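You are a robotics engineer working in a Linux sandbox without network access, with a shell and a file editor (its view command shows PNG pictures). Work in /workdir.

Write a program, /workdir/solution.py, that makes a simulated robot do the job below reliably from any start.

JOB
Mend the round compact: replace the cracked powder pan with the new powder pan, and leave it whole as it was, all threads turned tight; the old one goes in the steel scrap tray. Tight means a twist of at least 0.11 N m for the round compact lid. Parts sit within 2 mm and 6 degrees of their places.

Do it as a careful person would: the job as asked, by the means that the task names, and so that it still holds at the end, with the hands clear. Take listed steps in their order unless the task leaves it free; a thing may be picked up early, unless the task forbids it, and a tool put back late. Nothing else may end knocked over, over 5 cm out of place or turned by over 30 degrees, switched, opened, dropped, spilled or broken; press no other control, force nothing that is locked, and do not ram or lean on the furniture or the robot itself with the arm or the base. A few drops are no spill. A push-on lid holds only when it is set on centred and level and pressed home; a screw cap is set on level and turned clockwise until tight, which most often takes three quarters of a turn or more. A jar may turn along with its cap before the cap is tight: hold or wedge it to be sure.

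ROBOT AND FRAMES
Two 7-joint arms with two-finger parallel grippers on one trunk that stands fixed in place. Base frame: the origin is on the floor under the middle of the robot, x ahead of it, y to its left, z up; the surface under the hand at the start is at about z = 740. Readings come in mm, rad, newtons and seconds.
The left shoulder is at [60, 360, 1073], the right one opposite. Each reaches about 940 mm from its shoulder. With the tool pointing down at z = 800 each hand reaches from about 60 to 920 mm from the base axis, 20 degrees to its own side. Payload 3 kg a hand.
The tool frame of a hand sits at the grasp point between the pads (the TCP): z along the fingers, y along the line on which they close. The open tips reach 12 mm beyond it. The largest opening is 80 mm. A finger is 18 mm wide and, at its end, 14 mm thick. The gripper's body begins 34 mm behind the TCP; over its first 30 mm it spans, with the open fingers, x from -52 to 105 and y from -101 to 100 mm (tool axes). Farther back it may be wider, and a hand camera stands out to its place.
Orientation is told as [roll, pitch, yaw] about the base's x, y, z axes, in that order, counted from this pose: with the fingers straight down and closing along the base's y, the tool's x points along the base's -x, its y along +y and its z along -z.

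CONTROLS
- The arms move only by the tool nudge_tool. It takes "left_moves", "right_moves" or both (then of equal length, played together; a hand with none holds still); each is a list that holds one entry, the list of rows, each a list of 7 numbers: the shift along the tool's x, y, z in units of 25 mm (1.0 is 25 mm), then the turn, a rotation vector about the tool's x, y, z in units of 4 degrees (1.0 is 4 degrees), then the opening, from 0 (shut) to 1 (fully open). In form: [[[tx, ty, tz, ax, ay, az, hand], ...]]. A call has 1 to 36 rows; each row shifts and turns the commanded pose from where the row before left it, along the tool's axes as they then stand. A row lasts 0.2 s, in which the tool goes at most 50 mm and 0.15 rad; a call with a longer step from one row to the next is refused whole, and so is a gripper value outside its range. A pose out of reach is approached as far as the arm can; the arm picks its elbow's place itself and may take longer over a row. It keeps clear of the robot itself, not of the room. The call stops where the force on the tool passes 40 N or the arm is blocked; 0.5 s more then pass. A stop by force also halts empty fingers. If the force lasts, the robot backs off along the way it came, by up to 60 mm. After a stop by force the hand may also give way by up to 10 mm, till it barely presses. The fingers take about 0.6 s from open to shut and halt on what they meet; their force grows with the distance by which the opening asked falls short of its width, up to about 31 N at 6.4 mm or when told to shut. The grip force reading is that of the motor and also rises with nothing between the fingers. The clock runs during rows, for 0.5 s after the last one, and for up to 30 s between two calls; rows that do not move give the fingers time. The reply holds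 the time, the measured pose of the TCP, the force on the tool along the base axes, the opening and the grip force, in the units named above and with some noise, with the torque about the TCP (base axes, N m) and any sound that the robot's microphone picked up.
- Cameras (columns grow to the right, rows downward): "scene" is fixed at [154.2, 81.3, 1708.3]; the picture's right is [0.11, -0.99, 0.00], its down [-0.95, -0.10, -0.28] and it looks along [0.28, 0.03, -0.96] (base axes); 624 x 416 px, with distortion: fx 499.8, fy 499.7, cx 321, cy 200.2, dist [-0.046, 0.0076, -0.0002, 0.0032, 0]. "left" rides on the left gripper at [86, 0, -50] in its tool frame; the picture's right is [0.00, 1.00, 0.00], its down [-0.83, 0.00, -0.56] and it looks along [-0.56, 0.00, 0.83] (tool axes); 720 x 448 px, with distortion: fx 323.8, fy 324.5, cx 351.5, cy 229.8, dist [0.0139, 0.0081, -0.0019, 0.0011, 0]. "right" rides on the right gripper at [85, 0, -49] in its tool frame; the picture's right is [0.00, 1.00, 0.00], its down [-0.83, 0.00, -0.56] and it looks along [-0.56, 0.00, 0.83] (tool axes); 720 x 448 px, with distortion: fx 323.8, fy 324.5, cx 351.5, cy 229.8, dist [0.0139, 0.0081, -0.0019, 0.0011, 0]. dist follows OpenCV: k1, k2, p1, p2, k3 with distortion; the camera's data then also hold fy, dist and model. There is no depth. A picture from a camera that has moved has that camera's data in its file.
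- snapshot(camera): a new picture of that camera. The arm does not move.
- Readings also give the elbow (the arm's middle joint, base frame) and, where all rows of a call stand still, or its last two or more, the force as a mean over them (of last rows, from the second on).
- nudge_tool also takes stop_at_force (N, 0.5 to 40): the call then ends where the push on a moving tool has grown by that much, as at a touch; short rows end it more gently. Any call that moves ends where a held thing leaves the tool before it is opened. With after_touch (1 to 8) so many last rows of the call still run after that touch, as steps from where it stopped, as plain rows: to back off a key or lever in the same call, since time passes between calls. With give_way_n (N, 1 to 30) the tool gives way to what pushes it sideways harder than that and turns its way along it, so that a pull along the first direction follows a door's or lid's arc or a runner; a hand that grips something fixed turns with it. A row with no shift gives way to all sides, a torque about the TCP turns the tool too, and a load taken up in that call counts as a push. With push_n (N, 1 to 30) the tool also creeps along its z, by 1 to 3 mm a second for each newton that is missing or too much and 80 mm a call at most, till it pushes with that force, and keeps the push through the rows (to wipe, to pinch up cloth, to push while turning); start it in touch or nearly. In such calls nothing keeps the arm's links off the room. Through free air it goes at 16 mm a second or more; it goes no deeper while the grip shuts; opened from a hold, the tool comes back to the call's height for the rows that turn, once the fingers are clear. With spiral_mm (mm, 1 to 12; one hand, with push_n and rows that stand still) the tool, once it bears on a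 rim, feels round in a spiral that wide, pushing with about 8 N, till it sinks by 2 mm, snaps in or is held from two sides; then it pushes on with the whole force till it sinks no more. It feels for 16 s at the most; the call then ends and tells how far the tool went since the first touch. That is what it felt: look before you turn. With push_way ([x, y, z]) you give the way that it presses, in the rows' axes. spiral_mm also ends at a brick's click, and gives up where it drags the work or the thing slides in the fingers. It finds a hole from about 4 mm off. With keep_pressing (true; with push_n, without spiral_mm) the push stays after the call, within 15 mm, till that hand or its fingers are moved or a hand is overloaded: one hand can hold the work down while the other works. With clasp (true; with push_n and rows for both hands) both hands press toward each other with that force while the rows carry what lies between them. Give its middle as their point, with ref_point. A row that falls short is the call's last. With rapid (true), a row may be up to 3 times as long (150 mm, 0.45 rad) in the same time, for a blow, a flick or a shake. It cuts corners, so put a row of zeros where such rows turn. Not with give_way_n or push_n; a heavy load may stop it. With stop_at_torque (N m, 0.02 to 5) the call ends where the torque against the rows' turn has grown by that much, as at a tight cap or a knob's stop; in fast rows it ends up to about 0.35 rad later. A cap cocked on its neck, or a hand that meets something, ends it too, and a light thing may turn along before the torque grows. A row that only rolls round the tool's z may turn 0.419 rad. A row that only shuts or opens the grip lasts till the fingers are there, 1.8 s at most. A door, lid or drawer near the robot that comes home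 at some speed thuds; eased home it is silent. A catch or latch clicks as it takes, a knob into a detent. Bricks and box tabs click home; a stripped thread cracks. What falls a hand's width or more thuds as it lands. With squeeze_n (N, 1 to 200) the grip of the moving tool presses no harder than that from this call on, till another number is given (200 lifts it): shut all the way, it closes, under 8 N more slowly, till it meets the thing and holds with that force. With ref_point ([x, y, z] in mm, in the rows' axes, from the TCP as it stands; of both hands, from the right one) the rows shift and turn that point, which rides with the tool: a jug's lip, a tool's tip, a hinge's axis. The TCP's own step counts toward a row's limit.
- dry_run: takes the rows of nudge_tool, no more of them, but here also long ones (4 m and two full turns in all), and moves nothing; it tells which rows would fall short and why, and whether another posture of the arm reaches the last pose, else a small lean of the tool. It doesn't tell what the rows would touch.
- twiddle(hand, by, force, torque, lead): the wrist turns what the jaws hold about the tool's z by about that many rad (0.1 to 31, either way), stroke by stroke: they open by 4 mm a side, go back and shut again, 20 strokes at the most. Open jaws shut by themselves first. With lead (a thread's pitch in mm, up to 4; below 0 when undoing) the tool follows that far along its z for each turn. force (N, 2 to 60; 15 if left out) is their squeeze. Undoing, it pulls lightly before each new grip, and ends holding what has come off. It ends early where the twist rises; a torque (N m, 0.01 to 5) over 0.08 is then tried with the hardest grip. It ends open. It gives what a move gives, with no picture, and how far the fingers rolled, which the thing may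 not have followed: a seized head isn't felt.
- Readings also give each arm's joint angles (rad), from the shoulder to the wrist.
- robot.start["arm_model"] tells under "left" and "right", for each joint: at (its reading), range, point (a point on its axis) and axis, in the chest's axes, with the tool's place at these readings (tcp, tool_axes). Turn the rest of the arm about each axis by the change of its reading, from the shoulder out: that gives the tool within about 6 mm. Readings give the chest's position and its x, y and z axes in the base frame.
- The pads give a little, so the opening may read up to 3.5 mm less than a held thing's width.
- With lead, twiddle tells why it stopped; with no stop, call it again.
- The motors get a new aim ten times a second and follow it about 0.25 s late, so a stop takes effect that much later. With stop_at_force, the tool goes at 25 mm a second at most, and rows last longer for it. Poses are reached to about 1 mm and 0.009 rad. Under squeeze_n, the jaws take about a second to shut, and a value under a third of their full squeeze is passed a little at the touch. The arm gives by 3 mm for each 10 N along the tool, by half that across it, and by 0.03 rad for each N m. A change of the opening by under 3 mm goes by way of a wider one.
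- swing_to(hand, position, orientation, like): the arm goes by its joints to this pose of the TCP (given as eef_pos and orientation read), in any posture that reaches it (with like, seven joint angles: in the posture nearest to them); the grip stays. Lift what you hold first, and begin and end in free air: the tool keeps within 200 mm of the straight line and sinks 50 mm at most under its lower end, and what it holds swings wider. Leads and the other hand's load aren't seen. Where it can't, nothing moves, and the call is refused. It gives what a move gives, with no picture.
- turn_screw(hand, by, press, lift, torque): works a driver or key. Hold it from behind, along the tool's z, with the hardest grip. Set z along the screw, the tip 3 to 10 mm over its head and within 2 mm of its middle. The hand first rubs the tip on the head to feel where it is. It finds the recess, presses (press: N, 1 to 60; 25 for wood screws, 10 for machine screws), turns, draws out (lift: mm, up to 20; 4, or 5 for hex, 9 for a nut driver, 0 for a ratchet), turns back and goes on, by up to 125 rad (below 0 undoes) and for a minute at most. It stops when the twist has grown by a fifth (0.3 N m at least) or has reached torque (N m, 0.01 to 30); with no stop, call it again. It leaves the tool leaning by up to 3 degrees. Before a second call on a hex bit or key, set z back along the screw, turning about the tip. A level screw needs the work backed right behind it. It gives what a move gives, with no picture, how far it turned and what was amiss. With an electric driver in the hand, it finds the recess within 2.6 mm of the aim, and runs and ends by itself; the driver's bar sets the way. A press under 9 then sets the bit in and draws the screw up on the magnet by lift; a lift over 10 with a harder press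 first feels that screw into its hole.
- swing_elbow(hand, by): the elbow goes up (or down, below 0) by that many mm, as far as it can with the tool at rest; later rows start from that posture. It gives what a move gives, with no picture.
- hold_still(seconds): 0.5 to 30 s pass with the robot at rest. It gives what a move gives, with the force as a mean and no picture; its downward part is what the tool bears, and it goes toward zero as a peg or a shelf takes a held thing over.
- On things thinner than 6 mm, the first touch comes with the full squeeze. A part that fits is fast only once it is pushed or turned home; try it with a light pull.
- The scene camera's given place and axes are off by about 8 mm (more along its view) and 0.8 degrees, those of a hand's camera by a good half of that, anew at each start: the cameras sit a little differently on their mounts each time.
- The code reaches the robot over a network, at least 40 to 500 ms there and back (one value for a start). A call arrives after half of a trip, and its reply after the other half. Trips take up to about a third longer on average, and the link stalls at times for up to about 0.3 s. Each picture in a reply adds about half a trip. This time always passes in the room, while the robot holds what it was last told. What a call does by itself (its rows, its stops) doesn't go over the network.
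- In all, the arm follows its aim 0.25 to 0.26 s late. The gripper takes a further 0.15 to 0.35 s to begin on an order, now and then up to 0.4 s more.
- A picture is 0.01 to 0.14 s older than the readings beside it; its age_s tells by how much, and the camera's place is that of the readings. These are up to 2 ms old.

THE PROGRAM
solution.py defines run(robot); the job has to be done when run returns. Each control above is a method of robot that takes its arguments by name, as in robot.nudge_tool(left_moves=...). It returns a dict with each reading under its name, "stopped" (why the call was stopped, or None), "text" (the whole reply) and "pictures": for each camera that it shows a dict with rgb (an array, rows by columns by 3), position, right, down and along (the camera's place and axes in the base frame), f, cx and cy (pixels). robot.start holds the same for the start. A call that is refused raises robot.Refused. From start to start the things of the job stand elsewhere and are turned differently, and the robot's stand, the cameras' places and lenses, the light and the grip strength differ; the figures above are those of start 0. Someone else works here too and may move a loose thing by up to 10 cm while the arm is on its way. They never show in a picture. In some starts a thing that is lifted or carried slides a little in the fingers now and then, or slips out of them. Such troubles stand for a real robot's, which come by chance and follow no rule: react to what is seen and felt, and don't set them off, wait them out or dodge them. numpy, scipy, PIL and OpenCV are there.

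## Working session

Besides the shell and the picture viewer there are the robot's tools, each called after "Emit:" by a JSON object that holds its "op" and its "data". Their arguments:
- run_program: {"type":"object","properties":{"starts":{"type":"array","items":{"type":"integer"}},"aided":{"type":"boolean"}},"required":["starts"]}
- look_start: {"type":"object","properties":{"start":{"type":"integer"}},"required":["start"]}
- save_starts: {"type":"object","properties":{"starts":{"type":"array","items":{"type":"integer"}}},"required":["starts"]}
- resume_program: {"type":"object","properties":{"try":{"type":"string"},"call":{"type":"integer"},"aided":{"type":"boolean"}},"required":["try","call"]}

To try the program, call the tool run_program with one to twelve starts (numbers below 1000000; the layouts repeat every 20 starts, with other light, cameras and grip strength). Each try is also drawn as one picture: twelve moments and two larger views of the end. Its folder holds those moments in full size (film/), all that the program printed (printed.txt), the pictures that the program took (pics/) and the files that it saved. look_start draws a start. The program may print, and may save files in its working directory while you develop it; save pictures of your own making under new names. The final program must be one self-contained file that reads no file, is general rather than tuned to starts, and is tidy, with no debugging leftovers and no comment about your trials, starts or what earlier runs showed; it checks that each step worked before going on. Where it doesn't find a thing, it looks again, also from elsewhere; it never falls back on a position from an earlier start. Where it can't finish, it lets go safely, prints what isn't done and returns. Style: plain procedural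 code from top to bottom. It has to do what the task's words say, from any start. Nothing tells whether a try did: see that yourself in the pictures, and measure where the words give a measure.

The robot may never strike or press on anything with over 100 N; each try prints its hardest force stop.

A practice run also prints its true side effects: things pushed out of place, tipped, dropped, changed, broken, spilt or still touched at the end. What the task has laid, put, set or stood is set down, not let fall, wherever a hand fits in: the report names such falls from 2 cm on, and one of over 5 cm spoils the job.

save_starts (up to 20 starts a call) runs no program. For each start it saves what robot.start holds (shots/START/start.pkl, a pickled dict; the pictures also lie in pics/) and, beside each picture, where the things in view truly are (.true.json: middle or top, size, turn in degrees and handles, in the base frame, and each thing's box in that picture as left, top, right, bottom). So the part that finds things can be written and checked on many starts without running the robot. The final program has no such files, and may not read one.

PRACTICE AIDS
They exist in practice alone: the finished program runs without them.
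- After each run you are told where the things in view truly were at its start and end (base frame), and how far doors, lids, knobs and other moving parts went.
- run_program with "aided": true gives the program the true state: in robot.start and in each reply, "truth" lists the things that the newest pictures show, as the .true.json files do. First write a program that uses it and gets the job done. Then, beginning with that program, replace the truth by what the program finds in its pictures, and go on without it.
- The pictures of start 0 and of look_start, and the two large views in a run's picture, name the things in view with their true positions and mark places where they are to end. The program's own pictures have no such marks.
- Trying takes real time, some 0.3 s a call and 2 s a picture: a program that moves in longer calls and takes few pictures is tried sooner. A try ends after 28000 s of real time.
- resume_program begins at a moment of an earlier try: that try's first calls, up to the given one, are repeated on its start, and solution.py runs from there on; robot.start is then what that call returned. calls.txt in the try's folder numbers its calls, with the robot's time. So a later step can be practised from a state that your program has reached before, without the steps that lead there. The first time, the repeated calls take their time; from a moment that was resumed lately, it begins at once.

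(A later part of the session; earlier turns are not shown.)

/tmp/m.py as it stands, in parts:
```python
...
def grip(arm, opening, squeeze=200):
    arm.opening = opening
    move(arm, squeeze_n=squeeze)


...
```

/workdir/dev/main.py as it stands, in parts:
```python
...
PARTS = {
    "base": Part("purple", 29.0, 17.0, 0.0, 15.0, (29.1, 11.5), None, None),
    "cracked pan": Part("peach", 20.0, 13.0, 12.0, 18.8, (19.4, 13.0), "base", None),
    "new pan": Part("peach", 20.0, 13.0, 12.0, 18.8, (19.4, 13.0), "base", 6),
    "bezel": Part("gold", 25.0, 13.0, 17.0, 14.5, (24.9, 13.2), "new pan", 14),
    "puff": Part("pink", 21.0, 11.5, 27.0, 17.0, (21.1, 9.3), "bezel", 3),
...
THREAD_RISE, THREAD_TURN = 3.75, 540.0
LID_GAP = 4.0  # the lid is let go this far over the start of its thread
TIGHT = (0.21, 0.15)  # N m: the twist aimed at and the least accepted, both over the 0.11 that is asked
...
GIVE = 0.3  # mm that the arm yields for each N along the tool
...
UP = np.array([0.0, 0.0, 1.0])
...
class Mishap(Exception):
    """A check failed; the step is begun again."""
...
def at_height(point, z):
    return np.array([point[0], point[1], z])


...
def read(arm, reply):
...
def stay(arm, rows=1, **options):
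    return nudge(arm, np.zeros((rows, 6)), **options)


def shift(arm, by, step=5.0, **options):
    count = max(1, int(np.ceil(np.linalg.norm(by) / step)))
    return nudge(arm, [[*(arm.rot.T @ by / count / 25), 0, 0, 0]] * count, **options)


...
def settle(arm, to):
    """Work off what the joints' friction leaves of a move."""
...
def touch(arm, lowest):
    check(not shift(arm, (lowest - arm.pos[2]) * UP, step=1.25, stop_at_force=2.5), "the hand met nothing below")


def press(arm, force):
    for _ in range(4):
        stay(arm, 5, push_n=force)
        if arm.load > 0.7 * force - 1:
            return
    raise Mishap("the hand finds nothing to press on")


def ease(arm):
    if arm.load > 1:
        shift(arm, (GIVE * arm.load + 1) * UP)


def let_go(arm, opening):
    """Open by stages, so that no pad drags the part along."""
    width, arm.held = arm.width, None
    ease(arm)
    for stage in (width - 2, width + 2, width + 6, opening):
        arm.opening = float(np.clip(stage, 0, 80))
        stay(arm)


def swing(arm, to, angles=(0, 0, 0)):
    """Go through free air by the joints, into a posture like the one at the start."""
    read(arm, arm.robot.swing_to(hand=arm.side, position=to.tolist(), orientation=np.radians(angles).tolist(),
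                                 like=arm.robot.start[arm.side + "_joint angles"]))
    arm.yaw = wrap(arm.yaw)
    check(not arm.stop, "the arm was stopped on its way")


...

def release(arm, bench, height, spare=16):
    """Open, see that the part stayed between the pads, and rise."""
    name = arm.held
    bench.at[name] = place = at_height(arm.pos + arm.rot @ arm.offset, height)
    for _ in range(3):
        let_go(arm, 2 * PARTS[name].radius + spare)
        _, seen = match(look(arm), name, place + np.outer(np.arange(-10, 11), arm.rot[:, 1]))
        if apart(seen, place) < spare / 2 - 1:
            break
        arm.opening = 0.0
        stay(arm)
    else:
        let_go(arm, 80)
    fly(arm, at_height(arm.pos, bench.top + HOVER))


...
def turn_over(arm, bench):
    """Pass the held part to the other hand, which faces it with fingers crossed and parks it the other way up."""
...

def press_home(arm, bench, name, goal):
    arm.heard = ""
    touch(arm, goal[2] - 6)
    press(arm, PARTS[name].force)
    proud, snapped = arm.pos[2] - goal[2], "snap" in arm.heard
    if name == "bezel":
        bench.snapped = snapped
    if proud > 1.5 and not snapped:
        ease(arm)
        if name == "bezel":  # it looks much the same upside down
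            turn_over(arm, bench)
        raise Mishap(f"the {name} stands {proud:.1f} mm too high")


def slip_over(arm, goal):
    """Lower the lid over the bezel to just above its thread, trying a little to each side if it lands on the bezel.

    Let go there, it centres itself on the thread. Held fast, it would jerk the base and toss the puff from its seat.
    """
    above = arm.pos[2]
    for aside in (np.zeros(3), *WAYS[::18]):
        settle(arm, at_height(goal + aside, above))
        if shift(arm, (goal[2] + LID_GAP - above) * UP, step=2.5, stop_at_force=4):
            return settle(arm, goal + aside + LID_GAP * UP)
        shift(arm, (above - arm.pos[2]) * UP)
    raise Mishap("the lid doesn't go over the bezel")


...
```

```bash
cd /workdir && cat dev/exp7.py; cat dev/trace.py; cat dev/t18.py
```

```text
def _rel(robot, k):
    T = {x["name"]: x for x in robot.last.get("truth") or [] if "centre" in x}
    if k not in T: return None
    b = T["round compact base"]
    return (*np.subtract(T[k]["centre"], b["centre"])[:2].astype(int).tolist(), int(T[k]["centre"][2]), T[k]["tilt"])
def _base(robot): return np.array([x["centre"][:2] for x in robot.last["truth"] if x["name"] == "round compact base"][0])

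def run(robot):
    global THREAD_TURN, LID_GAP
    robot = _Robot(robot); rng = robot.rng
    try:
        arm, bench = prepare([new_arm(robot, side) for side in ("left", "right")])
        attempt(arm, bench, take_off, "lid")
        travel(arm, [480, 190 * arm.outward, 1070], 0, 24); travel(arm.partner, [480, -190 * arm.outward, 1070], 0, 24)
        look(arm.partner); fly(arm.partner, arm.partner.aside, 0); bench.snapped = True
        THREAD_TURN = 200
        first = rng.randrange(len(VARIANTS))
        for trial in range(24):
            gap, how = VARIANTS[(first + trial) % len(VARIANTS)]; off = 0.9 * WAYS[rng.randrange(72)]
            try:
                if not arm.held:
                    take_off(arm, bench, "lid")
                    if find(arm, bench, "puff"): bench.ribbon = ribbon(bench.view, bench.at["puff"])
                    if not sits_right(arm, bench, "puff") or _rel(robot, "powder puff")[3]: put_in(arm, bench, "puff")
                    find(arm, bench, "lid"); pick(arm, bench, "lid", True)
                yaw = clear_yaw(arm, bench, "puff", bench.at["puff"])
                find(arm, bench, "puff")
                height = bench.top + 12 + THREAD_RISE
                centre = carry(arm, bench, at_height((bench.at["puff"] + bench.at["base"]) / 2, height), yaw)
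                settle(arm, at_height(centre, arm.pos[2]))
                sink(arm, centre + 25 * UP)
                LID_GAP = max(gap, 4.5); slip_over(arm, centre)
                b0 = _base(robot)
                settle(arm, at_height(centre + off, arm.pos[2]))
                for _ in range(5):
                    if arm.pos[2] - centre[2] > gap + 0.5: shift(arm, 0.6 * (centre[2] + gap - arm.pos[2]) * UP, step=0.8)
                pre = ((arm.pos - centre).round(1).tolist(), "lid", _rel(robot, "round compact lid"), "puff", _rel(robot, "powder puff")); b1 = _base(robot)
                width, arm.held = arm.width, None
                if how == "direct": arm.opening = width - 2; stay(arm); arm.opening = width + 17; stay(arm)
                if how == "step": arm.opening = width - 2; stay(arm); arm.opening = width + 7; stay(arm)
                if how == "soft2": stay(arm, 5, squeeze_n=1.5); arm.opening = width + 17; stay(arm)
                if how == "soft200": stay(arm, 5, squeeze_n=1.5); arm.opening = width + 17; stay(arm, squeeze_n=200)
                _print("TRIAL", gap, how, *pre, "->", "lid", _rel(robot, "round compact lid"), "b", (_base(robot) - b1).astype(int).tolist(), "puff", _rel(robot, "powder puff"), file=_log, flush=True)
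                arm.opening = width + 17; stay(arm, squeeze_n=200)
                if _rel(robot, "round compact lid")[2] > 785:
                    arm.opening = 0.0; stay(arm); arm.held = "lid"; release(arm, bench, height)
                else: fly(arm, at_height(arm.pos, bench.top + HOVER)); bench.at["lid"] = at_height(bench.at["base"], height)
                p = _rel(robot, "powder puff")
                if p and p[3] == 0 and trial < 23:
                    find(arm, bench, "lid"); unscrew(arm, bench); pick(arm, bench, "lid", True)
            except Mishap as t:
                _print("Mishap", t, file=_log); recover(arm, bench)
    finally: pickle.dump(_rec, open("rec.pkl", "wb"))
VARIANTS = [(6, "soft2"), (6, "soft200"), (6, "step")]


# ======== development trace
import pickle, sys as _sys, random as _random
DROP = 0.0
DROP_MAX = 1
_log = open("trace.txt", "w"); _rec = []; _T = {}
_print = print
def print(*a):
    _print(*a, file=_log, flush=True)
    if str(a[0]).startswith(("Mishap", "Stopped", "The compact", "DROP")): _print(*a)
class _Robot:
    def __init__(self, robot):
        self.r = robot; self.start = robot.start; self.Refused = robot.Refused; self.n = 0; self.dropped = None; self.drops = []
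        self.rng = _random.Random(str(robot.start["left_eef_pos"]) + str(DROP))
    def who(self):
        f = _sys._getframe(2); names = []
        while f and f.f_code.co_name not in ("attempt", "run"): names.append(f.f_code.co_name); f = f.f_back
        return ">".join(n for n in names[::-1] if n != "nudge")
    def nudge_tool(self, **k):
        side = "left" if "left_moves" in k else "right"; arm = _arms[side]; who = self.who()
        rows = k[side + "_moves"][0]
        if arm.held and who.endswith("travel>fly") and len(rows) > 3 and self.rng.random() < DROP and self.drops.count(arm.held) < DROP_MAX:
            self.drops.append(arm.held)
            cut = self.rng.randrange(0, len(rows) - 2)
            rows = rows[:cut] + [r[:6] + [min(1, (arm.width + 12) / 80)] for r in rows[cut:cut + 3]]
            self.r.nudge_tool(**{side + "_moves": [rows]}); self.n += 1; self.dropped = arm.held
            k = {side + "_moves": [[[0] * 7]]}
        self.n += 1; rep = self.r.nudge_tool(**k); self.last = rep
        if arm.held and not self.dropped and rep[side + "_gripper_width"] < 30: self.dropped = arm.held
        extra = [l[:110] for l in rep["text"].split("\n") if not l.startswith(("left_", "right_", "chest", "time_s", "right joints", "left joints"))]
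        _print("  ", self.n, who, rep["time_s"], rep[side + "_eef_pos"], round(np.degrees(rep[side + "_orientation"][2])), "F", rep[side + "_wrist_force"], "T", rep[side + "_ft_torque"][2], "w", rep[side + "_gripper_width"], rep[side + "_finger_force"], *extra, file=_log, flush=True)
        return rep
    def swing_to(self, **k):
        side = k["hand"]; self.n += 1; rep = self.r.swing_to(**k)
        _print("  ", self.n, self.who(), side, rep["time_s"], rep[side + "_eef_pos"], np.degrees(rep[side + "_orientation"]).round(), np.degrees(rep[side + "_joint angles"]).round(), "w", rep[side + "_gripper_width"], rep["stopped"], file=_log, flush=True)
        return rep
    def snapshot(self, camera):
        self.n += 1; rep = self.r.snapshot(camera=camera); arm = _arms[camera]
        now = {x["name"]: x for x in rep.get("truth") or [] if "centre" in x and ("pan" in x["name"] or "round" in x["name"] or x["name"] in ("gold bezel", "powder puff", "steel scrap tray"))}
        for k, x in now.items():
            if k not in _T or np.linalg.norm(np.subtract(x["centre"], _T[k]["centre"])) > 1.8 or x["tilt"] != _T[k]["tilt"]:
                _print("      truth", k, x["centre"], "tilt", x["tilt"], file=_log)
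            if self.dropped and _named(k, self.dropped):
                print("DROP", self.dropped, x["centre"], "tilt", x["tilt"], "call", self.n); self.dropped = None
            if arm.held and _named(k, arm.held):
                _print("      in hand", arm.held, (arm.rot.T @ (x["centre"] - arm.pos - PARTS[arm.held].height / 2 * UP) - arm.offset).round(), "tilt", x["tilt"], file=_log)
        _T.update(now); p = dict(rep["pictures"][camera]); p["rgb"] = cv2.imencode(".png", p["rgb"])[1]
        _rec.append(dict(n=self.n, tag=self.who(), side=camera, pic=p, truth=dict(_T), mount=arm.mount, bias=arm.bias, pos=arm.pos, rot=arm.rot, held=arm.held))
        _print("  ", self.n, self.who(), "picture", len(_rec) - 1, file=_log, flush=True)
        return rep
def _named(k, name): return k.endswith(name.split()[-1]) and name.split()[0] in k
_arms = {}; _new_arm = new_arm; _note = note; _run = run
def new_arm(robot, side): _arms[side] = _new_arm(robot, side); return _arms[side]
def note(bench, name, place):
    t = [x for k, x in _T.items() if _named(k, name)]
    _print("      note", name, place.round(1), "err", (place - [*t[0]["centre"][:2], t[0]["foot_top_z"][0]]).round(1) if t else "", file=_log); _note(bench, name, place)
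_scrap = scrap; _watched = []
def scrap(arm, bench, name):
    if not _watched:
        _watched.append(1)
        travel(arm, [430, 260 * arm.outward, 1070], 0, 24); travel(arm.partner, [480, -120 * arm.outward, 1070], 0, 24)
        look(arm.partner); fly(arm.partner, arm.partner.aside, 0)
    return _scrap(arm, bench, name)
def run(robot):
    robot = _Robot(robot)
    try:
        _run(robot)
        T = {x["name"]: x for x in robot.last.get("truth") or [] if "centre" in x}
        if "round compact base" in T:
            b = T["round compact base"]
            _print("END", *["%s %s z%d t%d y%d" % (k.split()[-1], np.subtract(T[k]["centre"], b["centre"])[:2].astype(int).tolist(), T[k]["centre"][2], T[k]["tilt"], wrap(T[k]["yaw"] - b["yaw"])) for k in ("new powder pan", "gold bezel", "powder puff", "round compact lid") if k in T], file=_log, flush=True)
    finally: pickle.dump(_rec, open("rec.pkl", "wb"))
import sys,glob,re,collections,numpy as np
D=collections.defaultdict(list); M=collections.Counter()
for f in sorted(sum((glob.glob(g) for g in sys.argv[1:]),[])):
    for l in open(f):
        if l.startswith('Mishap'): M[l.strip()]+=1
        m=re.match(r'TRIAL (\S+ \S+) (\[.*?\]) lid (\(.*?\)) puff (\(.*?\)) -> lid (\(.*?\)) b (\[.*?\]) puff (\(.*?\))',l)
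        if m: D[m[1]].append((f[5:17],*[np.array(eval(x),float) for x in m.groups()[1:]]))
for k,v in sorted(D.items()):
    dp=[np.linalg.norm((t[6]-t[3])[:2]) for t in v]; db=[np.linalg.norm(t[5]) for t in v]
    print(k,'n',len(v),'z %.1f'%np.mean([t[1][2] for t in v]),'lidoff %.2f'%np.mean([np.linalg.norm(t[2][:2]) for t in v]),'puffmove %.2f basemove %.2f'%(np.mean(dp),np.mean(db)),'tilted',sum(t[6][3]>0 for t in v),'lid bad',sum(t[4][2]!=784 or t[4][3]>0 for t in v))
    for t in v:
        if t[6][3]>0 or t[4][2]!=784 or t[4][3]>0: print('     ',t[0],t[1],'lid',t[2].astype(int),t[4].astype(int),'puff',t[3].astype(int),t[6].astype(int),'b',t[5].astype(int))
print(M)
```

```bash
cd /workdir && cp dev/main.py dev/main_v6.py && python3 - <<'E'
s=open('dev/main.py').read()
s=s.replace('LID_GAP = 4.0  # the lid is let go this far over the start of its thread','LID_GAP = 6.0  # the lid is let go this far over the start of its thread')
old=s[s.index('def let_go('):s.index('def swing(')]
new='''def let_go(arm, opening, at_once=False):
    """Open so that no pad drags the part along: by stages, or at once from a slack grip."""
    width, arm.held = arm.width, None
    ease(arm)
    if at_once:
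        stay(arm, 5, squeeze_n=1.5)
    for stage in (opening,) if at_once else (width - 2, width + 2, width + 6, opening):
        arm.opening = float(np.clip(stage, 0, 80))
        stay(arm)
    if at_once:
        stay(arm, squeeze_n=200)


'''
s=s.replace(old,new)
s=s.replace('def release(arm, bench, height, spare=16):','def release(arm, bench, height, spare=16, at_once=False):')
s=s.replace('        let_go(arm, 2 * PARTS[name].radius + spare)\n','        let_go(arm, 2 * PARTS[name].radius + spare, at_once)\n')
s=s.replace('''        press_home(arm, bench, name, goal)
    release(arm, bench, height)
''','''        press_home(arm, bench, name, goal)
    release(arm, bench, height, at_once=name == "lid")
''')
open('dev/main.py','w').write(s)
E
diff dev/main_v6.py dev/main.py; cat dev/main.py dev/trace.py > solution.py; python3 -m py_compile solution.py; grep -n "slip_over\|touch\|settle" runs/045_102/trace.txt | grep -n "bezel\|put_in" | head -40
```

```text
32c32
< LID_GAP = 4.0  # the lid is let go this far over the start of its thread
---
> LID_GAP = 6.0  # the lid is let go this far over the start of its thread
187,188c187,188
< def let_go(arm, opening):
<     """Open by stages, so that no pad drags the part along."""
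---
> def let_go(arm, opening, at_once=False):
>     """Open so that no pad drags the part along: by stages, or at once from a slack grip."""
191c191,193
<     for stage in (width - 2, width + 2, width + 6, opening):
---
>     if at_once:
>         stay(arm, 5, squeeze_n=1.5)
>     for stage in (opening,) if at_once else (width - 2, width + 2, width + 6, opening):
193a196,197
>     if at_once:
>         stay(arm, squeeze_n=200)
602c606
< def release(arm, bench, height, spare=16):
---
> def release(arm, bench, height, spare=16, at_once=False):
607c611
<         let_go(arm, 2 * PARTS[name].radius + spare)
---
>         let_go(arm, 2 * PARTS[name].radius + spare, at_once)
806c810
<     release(arm, bench, height)
---
>     release(arm, bench, height, at_once=name == "lid")grep: runs/045_102/trace.txt: No such file or directory
```

```bash
cd /workdir && ls runs | tail -30; ls runs | grep 045
```

```text
045_start109
045_start110
045_start111
046_start102
046_start107
046_start108
047_start100
047_start102
047_start103
047_start107
047_start108
047_start112
047_start113
047_start119
047_start154
047_start157
048_start100
048_start102
048_start103
048_start107
048_start108
048_start112
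048_start113
048_start119
048_start154
048_start157
049_start102
049_start107
049_start119
049_start154
045_start100
045_start101
045_start102
045_start103
045_start104
045_start105
045_start106
045_start107
045_start108
045_start109
045_start110
045_start111
```

```bash
cd /workdir && grep -n -B28 -A3 "stands 6.1" runs/045_start102/trace.txt | cut -c1-230
```

```text
245-   206 put_in>seat>press_home>turn_over>sink>settle>shift 376.2 [500.0, -16.0, 942.1] 180 F [0.5, 0.7, -0.3] T 0.01 w 79.9 0.0
246-   207 put_in>seat>press_home>turn_over>stay 378.0 [499.7, -15.9, 942.4] -180 F [-0.3, -0.7, 1.0] T -0.04 w 48.1 42.8
247-   208 put_in>seat>press_home>turn_over>retire>let_go>stay 379.3 [500.0, 0.1, 942.0] 0 F [0.5, 0.4, 0.0] T -0.02 w 48.6 11.0
248-   209 put_in>seat>press_home>turn_over>retire>let_go>stay 380.7 [500.1, 0.0, 942.0] 0 F [0.5, 0.1, -0.3] T 0.01 w 50.9 0.1
249-   210 put_in>seat>press_home>turn_over>retire>let_go>stay 382.0 [500.1, 0.0, 942.0] 0 F [-1.2, 0.8, 1.0] T 0.0 w 54.7 0.1
250-   211 put_in>seat>press_home>turn_over>retire>let_go>stay 383.2 [500.1, 0.0, 942.0] 0 F [1.0, -1.1, 0.3] T -0.04 w 80.0 0.1
251-   212 put_in>seat>press_home>turn_over>retire>shift 385.3 [500.2, 70.5, 942.9] 0 F [0.1, 0.4, 1.4] T -0.04 w 80.0 0.1
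252-   213 put_in>seat>press_home>turn_over>retire>swing left 388.5 [380.0, 479.9, 1069.3] [0. 0. 0.] [-20. -37.  -0. 154.  -0.  63. -20.] w 80.0 None
253-   214 put_in>seat>press_home>turn_over>swing right 392.2 [500.1, 0.2, 942.2] [0. 0. 0.] [ 32.  13.   7. 122.  -2.  45.  41.] w 48.1 None
254-   215 put_in>seat>press_home>turn_over>recover>park>set_down>carry>travel>fly 393.8 [457.1, -25.7, 942.7] 0 F [-0.7, 0.0, -0.1] T -0.01 w 48.1 42.7
255-   216 put_in>seat>press_home>turn_over>recover>park>set_down>carry>travel>fly 396.9 [457.3, -25.5, 806.5] 0 F [0.6, 0.3, 0.7] T -0.02 w 48.1 42.3
256-   217 put_in>seat>press_home>turn_over>recover>park>set_down>shift 399.7 [457.8, -23.1, 776.2] 0 F [1.0, -1.1, 0.3] T 0.05 w 48.1 42.8
257-   218 put_in>seat>press_home>turn_over>recover>park>set_down>touch>shift 402.2 [457.6, -23.8, 767.1] 0 F [0.1, 0.7, -0.2] T -0.01 w 48.1 42.6 stopped in row 9 (right hand): the force on the tool changed by as much as was aske
258-   219 put_in>seat>press_home>turn_over>recover>park>set_down>release>let_go>stay 403.6 [457.6, -23.8, 767.1] 0 F [-1.4, 0.7, 0.6] T 0.02 w 49.0 14.4
259-   220 put_in>seat>press_home>turn_over>recover>park>set_down>release>let_go>stay 405.2 [457.6, -23.7, 767.1] 0 F [0.2, -1.0, 0.1] T -0.02 w 49.8 0.1
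260-   221 put_in>seat>press_home>turn_over>recover>park>set_down>release>let_go>stay 406.2 [457.6, -23.7, 767.1] 0 F [0.0, -0.1, -0.2] T -0.01 w 53.6 0.0
261-   222 put_in>seat>press_home>turn_over>recover>park>set_down>release>let_go>stay 407.5 [457.6, -23.7, 767.1] 0 F [-0.8, -0.5, -0.8] T 0.0 w 65.6 0.1
262-      truth round compact base [535.0, 41.0, 760.0] tilt 0
263-      truth gold bezel [458.0, -23.0, 758.0] tilt 180
264-   223 put_in>seat>press_home>turn_over>recover>park>set_down>release>look picture 34
265-   224 put_in>seat>press_home>turn_over>recover>park>set_down>release>fly 409.1 [457.6, -24.2, 838.4] 0 F [0.0, -0.6, -1.0] T -0.01 w 65.6 0.1
266-   225 put_in>seat>press_home>turn_over>recover>fly 410.4 [457.4, -24.4, 837.3] 0 F [0.5, -0.8, -0.1] T 0.02 w 65.6 0.1
267-   226 put_in>seat>press_home>turn_over>retire>let_go>stay 411.7 [457.4, -24.3, 837.4] 0 F [-0.4, -0.4, 0.0] T 0.0 w 63.7 0.1
268-   227 put_in>seat>press_home>turn_over>retire>let_go>stay 413.1 [457.4, -24.3, 837.4] 0 F [-0.3, 0.0, -0.6] T 0.02 w 67.9 0.2
269-   228 put_in>seat>press_home>turn_over>retire>let_go>stay 414.4 [457.4, -24.3, 837.4] 0 F [-0.2, -0.5, -0.6] T 0.01 w 71.7 0.1
270-   229 put_in>seat>press_home>turn_over>retire>let_go>stay 415.6 [457.4, -24.4, 837.4] 0 F [0.8, -0.2, 0.2] T 0.03 w 80.0 0.0
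271-   230 put_in>seat>press_home>turn_over>retire>shift 417.6 [457.7, -24.0, 906.6] 0 F [0.4, 0.0, 0.5] T 0.01 w 80.0 0.0
272-   231 put_in>seat>press_home>turn_over>retire>swing right 419.9 [379.8, -480.4, 1070.3] [ 0. -0.  0.] [  3. -40. -21. 154. -15.  65.  -8.] w 80.0 None
273:Mishap: the bezel stands 6.1 mm too high.
274-   232 recover>fly 421.1 [380.2, 480.1, 1070.3] 0 F [-0.6, -0.1, 0.1] T -0.05 w 80.0 0.1
275-   233 look_round>travel>fly 426.9 [487.1, 9.6, 1052.9] 0 F [-0.1, -0.2, 0.6] T 0.01 w 80.0 0.2
276-   234 look_round>look picture 35
```

```bash
cd /workdir && sed -n 215,242p runs/045_start102/trace.txt | cut -c1-250; grep -h "press_home>touch" runs/045_start1*/trace.txt | cut -c1-140 | head -50
```

```text
   182 put_in>take_off>lies_level>find>travel>fly 326.7 [517.1, -101.2, 838.2] 0 F [-0.5, 0.0, -0.2] T 0.04 w 55.6 0.1
   183 put_in>take_off>lies_level>find>look picture 30
      note bezel [464.8 -99.2 752.2] err [-0.2 -0.2  0.2]
   184 put_in>sits_right>find>travel>fly 329.6 [591.3, 43.9, 836.9] 0 F [-0.5, 0.3, -0.2] T 0.02 w 55.6 0.1
   185 put_in>sits_right>find>look picture 31
      note new pan [534.6  42.1 764.2] err [-0.4  0.1  0.2]
   186 put_in>seat>find>travel>fly 332.6 [520.4, -99.6, 837.9] 0 F [0.4, -0.2, -1.1] T 0.02 w 55.6 0.0
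   187 put_in>seat>find>look picture 32
      note bezel [464.8 -99.2 752.2] err [-0.2 -0.2  0.2]
   188 put_in>seat>pick>travel>fly 334.3 [465.1, -99.8, 837.3] 1 F [0.1, -0.3, 0.1] T 0.0 w 65.7 0.1
   189 put_in>seat>pick>settle>shift 335.1 [464.8, -98.9, 837.0] 1 F [-0.1, 0.0, -0.4] T 0.01 w 65.7 0.0
   190 put_in>seat>pick>sink>shift 340.5 [463.8, -98.6, 767.8] 1 F [0.3, -0.3, 1.1] T 0.01 w 65.7 0.0
   191 put_in>seat>pick>sink>settle>shift 341.3 [465.2, -98.8, 766.6] 1 F [0.1, -0.1, 0.0] T -0.01 w 65.7 0.0
   192 put_in>seat>pick>stay 343.1 [465.0, -99.2, 766.6] 1 F [0.7, 0.2, -0.6] T 0.02 w 48.3 42.4
   193 put_in>seat>pick>fly 344.5 [465.2, -97.2, 806.8] 0 F [-0.5, -0.4, -0.1] T 0.02 w 48.3 43.1
   194 put_in>seat>find>travel>fly 348.9 [589.0, 40.5, 807.0] 0 F [0.3, 0.5, 0.2] T 0.02 w 48.3 42.8
      truth gold bezel [589.0, 40.0, 799.0] tilt 0
      in hand bezel [-0. -1.  0.] tilt 0
   195 put_in>seat>find>look picture 33
      note new pan [534.5  42.  764.2] err [-0.5 -0.   0.2]
   196 put_in>seat>carry>travel>fly 351.0 [534.5, 41.8, 806.7] 0 F [0.5, 0.2, -0.2] T 0.03 w 48.3 42.6
   197 put_in>seat>sink>shift 352.6 [535.2, 41.8, 795.3] 0 F [0.8, -0.9, 0.1] T 0.04 w 48.3 43.3
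   198 put_in>seat>press_home>touch>shift 354.2 [535.3, 40.7, 791.3] 0 F [-0.3, 0.5, 0.3] T 0.03 w 48.3 43.3 stopped in row 5 (left hand): the force on the tool changed by as much as was asked; the commanded pose now li
   199 put_in>seat>press_home>press>stay 355.8 [536.1, 40.6, 789.7] 0 F [-2.6, 4.9, 14.7] T 0.0 w 48.3 42.5
   200 put_in>seat>press_home>ease>shift 356.9 [535.2, 40.6, 788.3] 0 F [0.6, -0.2, 0.4] T -0.01 w 48.3 42.8
   201 put_in>seat>press_home>turn_over>fly 360.3 [535.1, 39.2, 943.2] 0 F [-0.8, 0.8, -0.4] T -0.04 w 48.3 42.9
   202 put_in>seat>press_home>turn_over>swing left 363.5 [499.9, 0.3, 942.2] [-90.  45.  -0.] [-44.  53.  69. 132.  84.  41. -25.] w 48.3 None
   203 put_in>seat>press_home>turn_over>swing right 366.8 [499.6, -126.0, 941.9] [-90.  45. 180.] [ -8.  19.  12. 138.  92.  85.  68.] w 79.9 None
   169 put_in>seat>press_home>touch>shift 308.7 [389.9, 7.9, 783.0] 15 F [-0.4, -0.2, -0.1] T -0.02 w 38.3 42.3 stopped in row 8 (left hand)
   194 put_in>seat>press_home>touch>shift 345.0 [390.5, 8.2, 784.2] 0 F [-0.6, -0.4, -0.5] T 0.0 w 49.0 43.2 heard: snap stopped in row 11 (
   223 put_in>seat>press_home>touch>shift 381.6 [390.6, 6.7, 796.5] 15 F [-0.2, 0.6, 0.6] T -0.01 w 40.4 43.7 stopped in row 7 (left hand): 
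   177 put_in>seat>press_home>touch>shift 339.7 [380.7, -7.3, 782.9] 60 F [0.3, 0.6, 0.1] T 0.01 w 38.4 42.9 stopped in row 9 (right hand): 
   204 put_in>seat>press_home>touch>shift 384.3 [380.2, -7.7, 789.3] 0 F [0.1, 0.2, 0.4] T 0.0 w 47.8 42.8 stopped in row 6 (right hand): th
   235 put_in>seat>press_home>touch>shift 428.9 [381.0, -8.0, 796.0] 1 F [0.6, -0.2, 0.6] T -0.01 w 39.7 42.7 stopped in row 7 (right hand):
   171 put_in>seat>press_home>touch>shift 313.3 [534.4, 43.4, 783.1] -15 F [0.5, -0.1, 0.8] T 0.03 w 37.8 41.5 stopped in row 8 (left hand):
   198 put_in>seat>press_home>touch>shift 354.2 [535.3, 40.7, 791.3] 0 F [-0.3, 0.5, 0.3] T 0.03 w 48.3 43.3 stopped in row 5 (left hand): t
   267 put_in>seat>press_home>touch>shift 480.9 [533.9, 40.9, 788.2] 0 F [0.4, 0.8, 0.8] T -0.02 w 48.0 42.8 stopped in row 8 (left hand): t
   330 put_in>seat>press_home>touch>shift 603.2 [534.9, 41.9, 782.9] 0 F [-0.6, 0.1, 0.4] T -0.01 w 48.2 42.9 heard: snap stopped in row 12 
   371 put_in>seat>press_home>touch>shift 669.6 [536.0, 41.6, 796.3] 30 F [0.0, -0.8, 1.5] T 0.01 w 39.4 42.8 stopped in row 6 (left hand): 
   175 put_in>seat>press_home>touch>shift 374.4 [457.5, 22.1, 786.7] -60 F [0.1, 1.1, -0.7] T -0.02 w 38.2 29.1 stopped in row 6 (left hand)
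   204 put_in>seat>press_home>touch>shift 428.2 [457.5, 23.0, 784.1] 0 F [-0.2, -0.2, 0.6] T -0.02 w 48.2 29.0 heard: snap stopped in row 11
   258 put_in>seat>press_home>touch>shift 536.6 [458.1, 21.9, 795.9] -15 F [0.4, -0.1, 0.5] T 0.0 w 40.2 29.2 stopped in row 7 (left hand): 
   165 put_in>seat>press_home>touch>shift 290.0 [573.5, -100.3, 782.4] 15 F [-0.1, -0.1, 0.7] T -0.02 w 38.4 39.7 stopped in row 9 (left han
   195 put_in>seat>press_home>touch>shift 330.3 [574.1, -100.1, 783.9] 0 F [0.2, -0.6, -0.3] T 0.0 w 48.1 40.3 heard: snap stopped in row 12
   222 put_in>seat>press_home>touch>shift 366.7 [574.3, -99.8, 795.3] 14 F [0.0, 0.8, 0.2] T 0.0 w 40.0 39.7 stopped in row 8 (left hand): t
   195 put_in>seat>press_home>touch>shift 391.3 [486.5, 21.0, 782.7] -60 F [-0.8, 0.5, -0.2] T -0.01 w 38.9 24.7 stopped in row 9 (left hand
   241 put_in>seat>press_home>touch>shift 474.1 [486.4, 21.1, 783.6] 0 F [-0.4, 0.3, 0.0] T 0.0 w 49.6 24.9 heard: snap stopped in row 12 (l
   286 put_in>seat>press_home>touch>shift 551.9 [485.8, 21.1, 796.2] 0 F [0.1, 1.0, 0.5] T -0.06 w 40.3 25.0 stopped in row 8 (left hand): t
   176 put_in>seat>press_home>touch>shift 338.9 [503.6, -41.3, 782.8] 0 F [0.3, -0.8, 0.8] T -0.02 w 38.2 31.8 stopped in row 9 (left hand):
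   207 put_in>seat>press_home>touch>shift 386.1 [503.7, -40.4, 789.6] 0 F [-0.2, -1.0, -0.1] T 0.02 w 49.3 32.0 stopped in row 6 (left hand)
   239 put_in>seat>press_home>touch>shift 433.6 [504.2, -40.5, 795.5] 1 F [0.3, 0.1, -0.9] T 0.01 w 40.2 31.9 stopped in row 6 (left hand): 
   185 put_in>seat>press_home>touch>shift 318.6 [439.7, -16.4, 784.9] 30 F [0.1, 0.2, -0.2] T 0.02 w 38.6 25.4 stopped in row 7 (right hand)
   226 put_in>seat>press_home>touch>shift 372.2 [438.9, -16.2, 790.2] -15 F [-0.7, 0.1, 0.2] T 0.0 w 48.1 26.2 stopped in row 6 (right hand)
   255 put_in>seat>press_home>touch>shift 411.6 [438.8, -15.3, 795.6] -16 F [-0.1, 0.5, 0.0] T 0.02 w 40.3 25.8 stopped in row 7 (right hand
   175 put_in>seat>press_home>touch>shift 353.0 [648.1, -153.3, 786.1] 0 F [1.0, 1.1, 0.2] T -0.05 w 38.2 44.0 stopped in row 6 (right hand)
   206 put_in>seat>press_home>touch>shift 405.0 [647.2, -153.0, 790.5] 0 F [0.0, 0.1, 0.0] T 0.0 w 47.5 44.0 stopped in row 5 (right hand): 
   234 put_in>seat>press_home>touch>shift 450.5 [647.4, -153.6, 795.6] 0 F [1.5, 0.1, -0.1] T 0.01 w 40.7 43.3 stopped in row 8 (right hand)
   179 put_in>seat>press_home>touch>shift 377.2 [461.4, -75.8, 783.0] 0 F [0.2, 0.2, 1.4] T 0.0 w 37.9 40.2 stopped in row 8 (right hand): t
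   216 put_in>seat>press_home>touch>shift 436.0 [461.2, -76.5, 783.4] 0 F [-0.1, -0.3, 0.4] T -0.02 w 48.7 41.3 heard: snap stopped in row 1
   249 put_in>seat>press_home>touch>shift 490.5 [461.2, -75.8, 795.6] 1 F [-0.1, -0.4, -0.5] T -0.01 w 40.1 41.6 stopped in row 6 (right han
   169 put_in>seat>press_home>touch>shift 347.9 [352.2, -10.1, 783.0] 15 F [0.3, 1.0, 0.3] T 0.02 w 38.2 43.9 stopped in row 9 (left hand): 
   197 put_in>seat>press_home>touch>shift 396.6 [352.8, -10.3, 783.8] 0 F [0.7, 0.2, -0.1] T -0.01 w 49.0 44.2 heard: snap stopped in row 11
   224 put_in>seat>press_home>touch>shift 441.7 [351.9, -9.5, 796.5] -1 F [0.4, 0.9, -0.1] T 0.02 w 40.0 43.7 stopped in row 7 (left hand): 
   179 put_in>seat>press_home>touch>shift 364.1 [393.0, -26.3, 786.3] 0 F [0.4, 0.2, 0.3] T -0.03 w 38.3 25.1 stopped in row 5 (left hand): 
   219 put_in>seat>press_home>touch>shift 422.1 [392.5, -26.5, 789.6] 0 F [0.1, -0.1, 0.2] T -0.02 w 49.4 25.7 stopped in row 5 (left hand):
   260 put_in>seat>press_home>touch>shift 482.9 [392.0, -26.6, 795.7] 1 F [-0.2, 0.9, 1.3] T -0.03 w 40.1 26.2 stopped in row 9 (left hand):
```

```bash
cd /workdir && python3 - <<'E'
s=open('dev/main.py').read()
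old=s[s.index('def press_home('):s.index('def slip_over(')]
new='''def press_home(arm, bench, name, goal):
    """Press the held part into its seat, centring it anew if it catches on an edge."""
    for _ in range(3):
        arm.heard = ""
        touch(arm, goal[2] - 6)
        press(arm, PARTS[name].force)
        proud, snapped = arm.pos[2] - goal[2], "snap" in arm.heard
        if name == "bezel":
            bench.snapped = snapped
        if snapped or proud < 1.5:
            return
        shift(arm, (GIVE * arm.load + 4) * UP)
        settle(arm, at_height(goal, arm.pos[2]))
    if name == "bezel":  # it looks much the same upside down
        turn_over(arm, bench)
    raise Mishap(f"the {name} stands {proud:.1f} mm too high")


'''
s=s.replace(old,new)
open('dev/main.py','w').write(s)
E
cat dev/main.py dev/trace.py > solution.py; python3 -m py_compile solution.py
```

```text
(no output)
```

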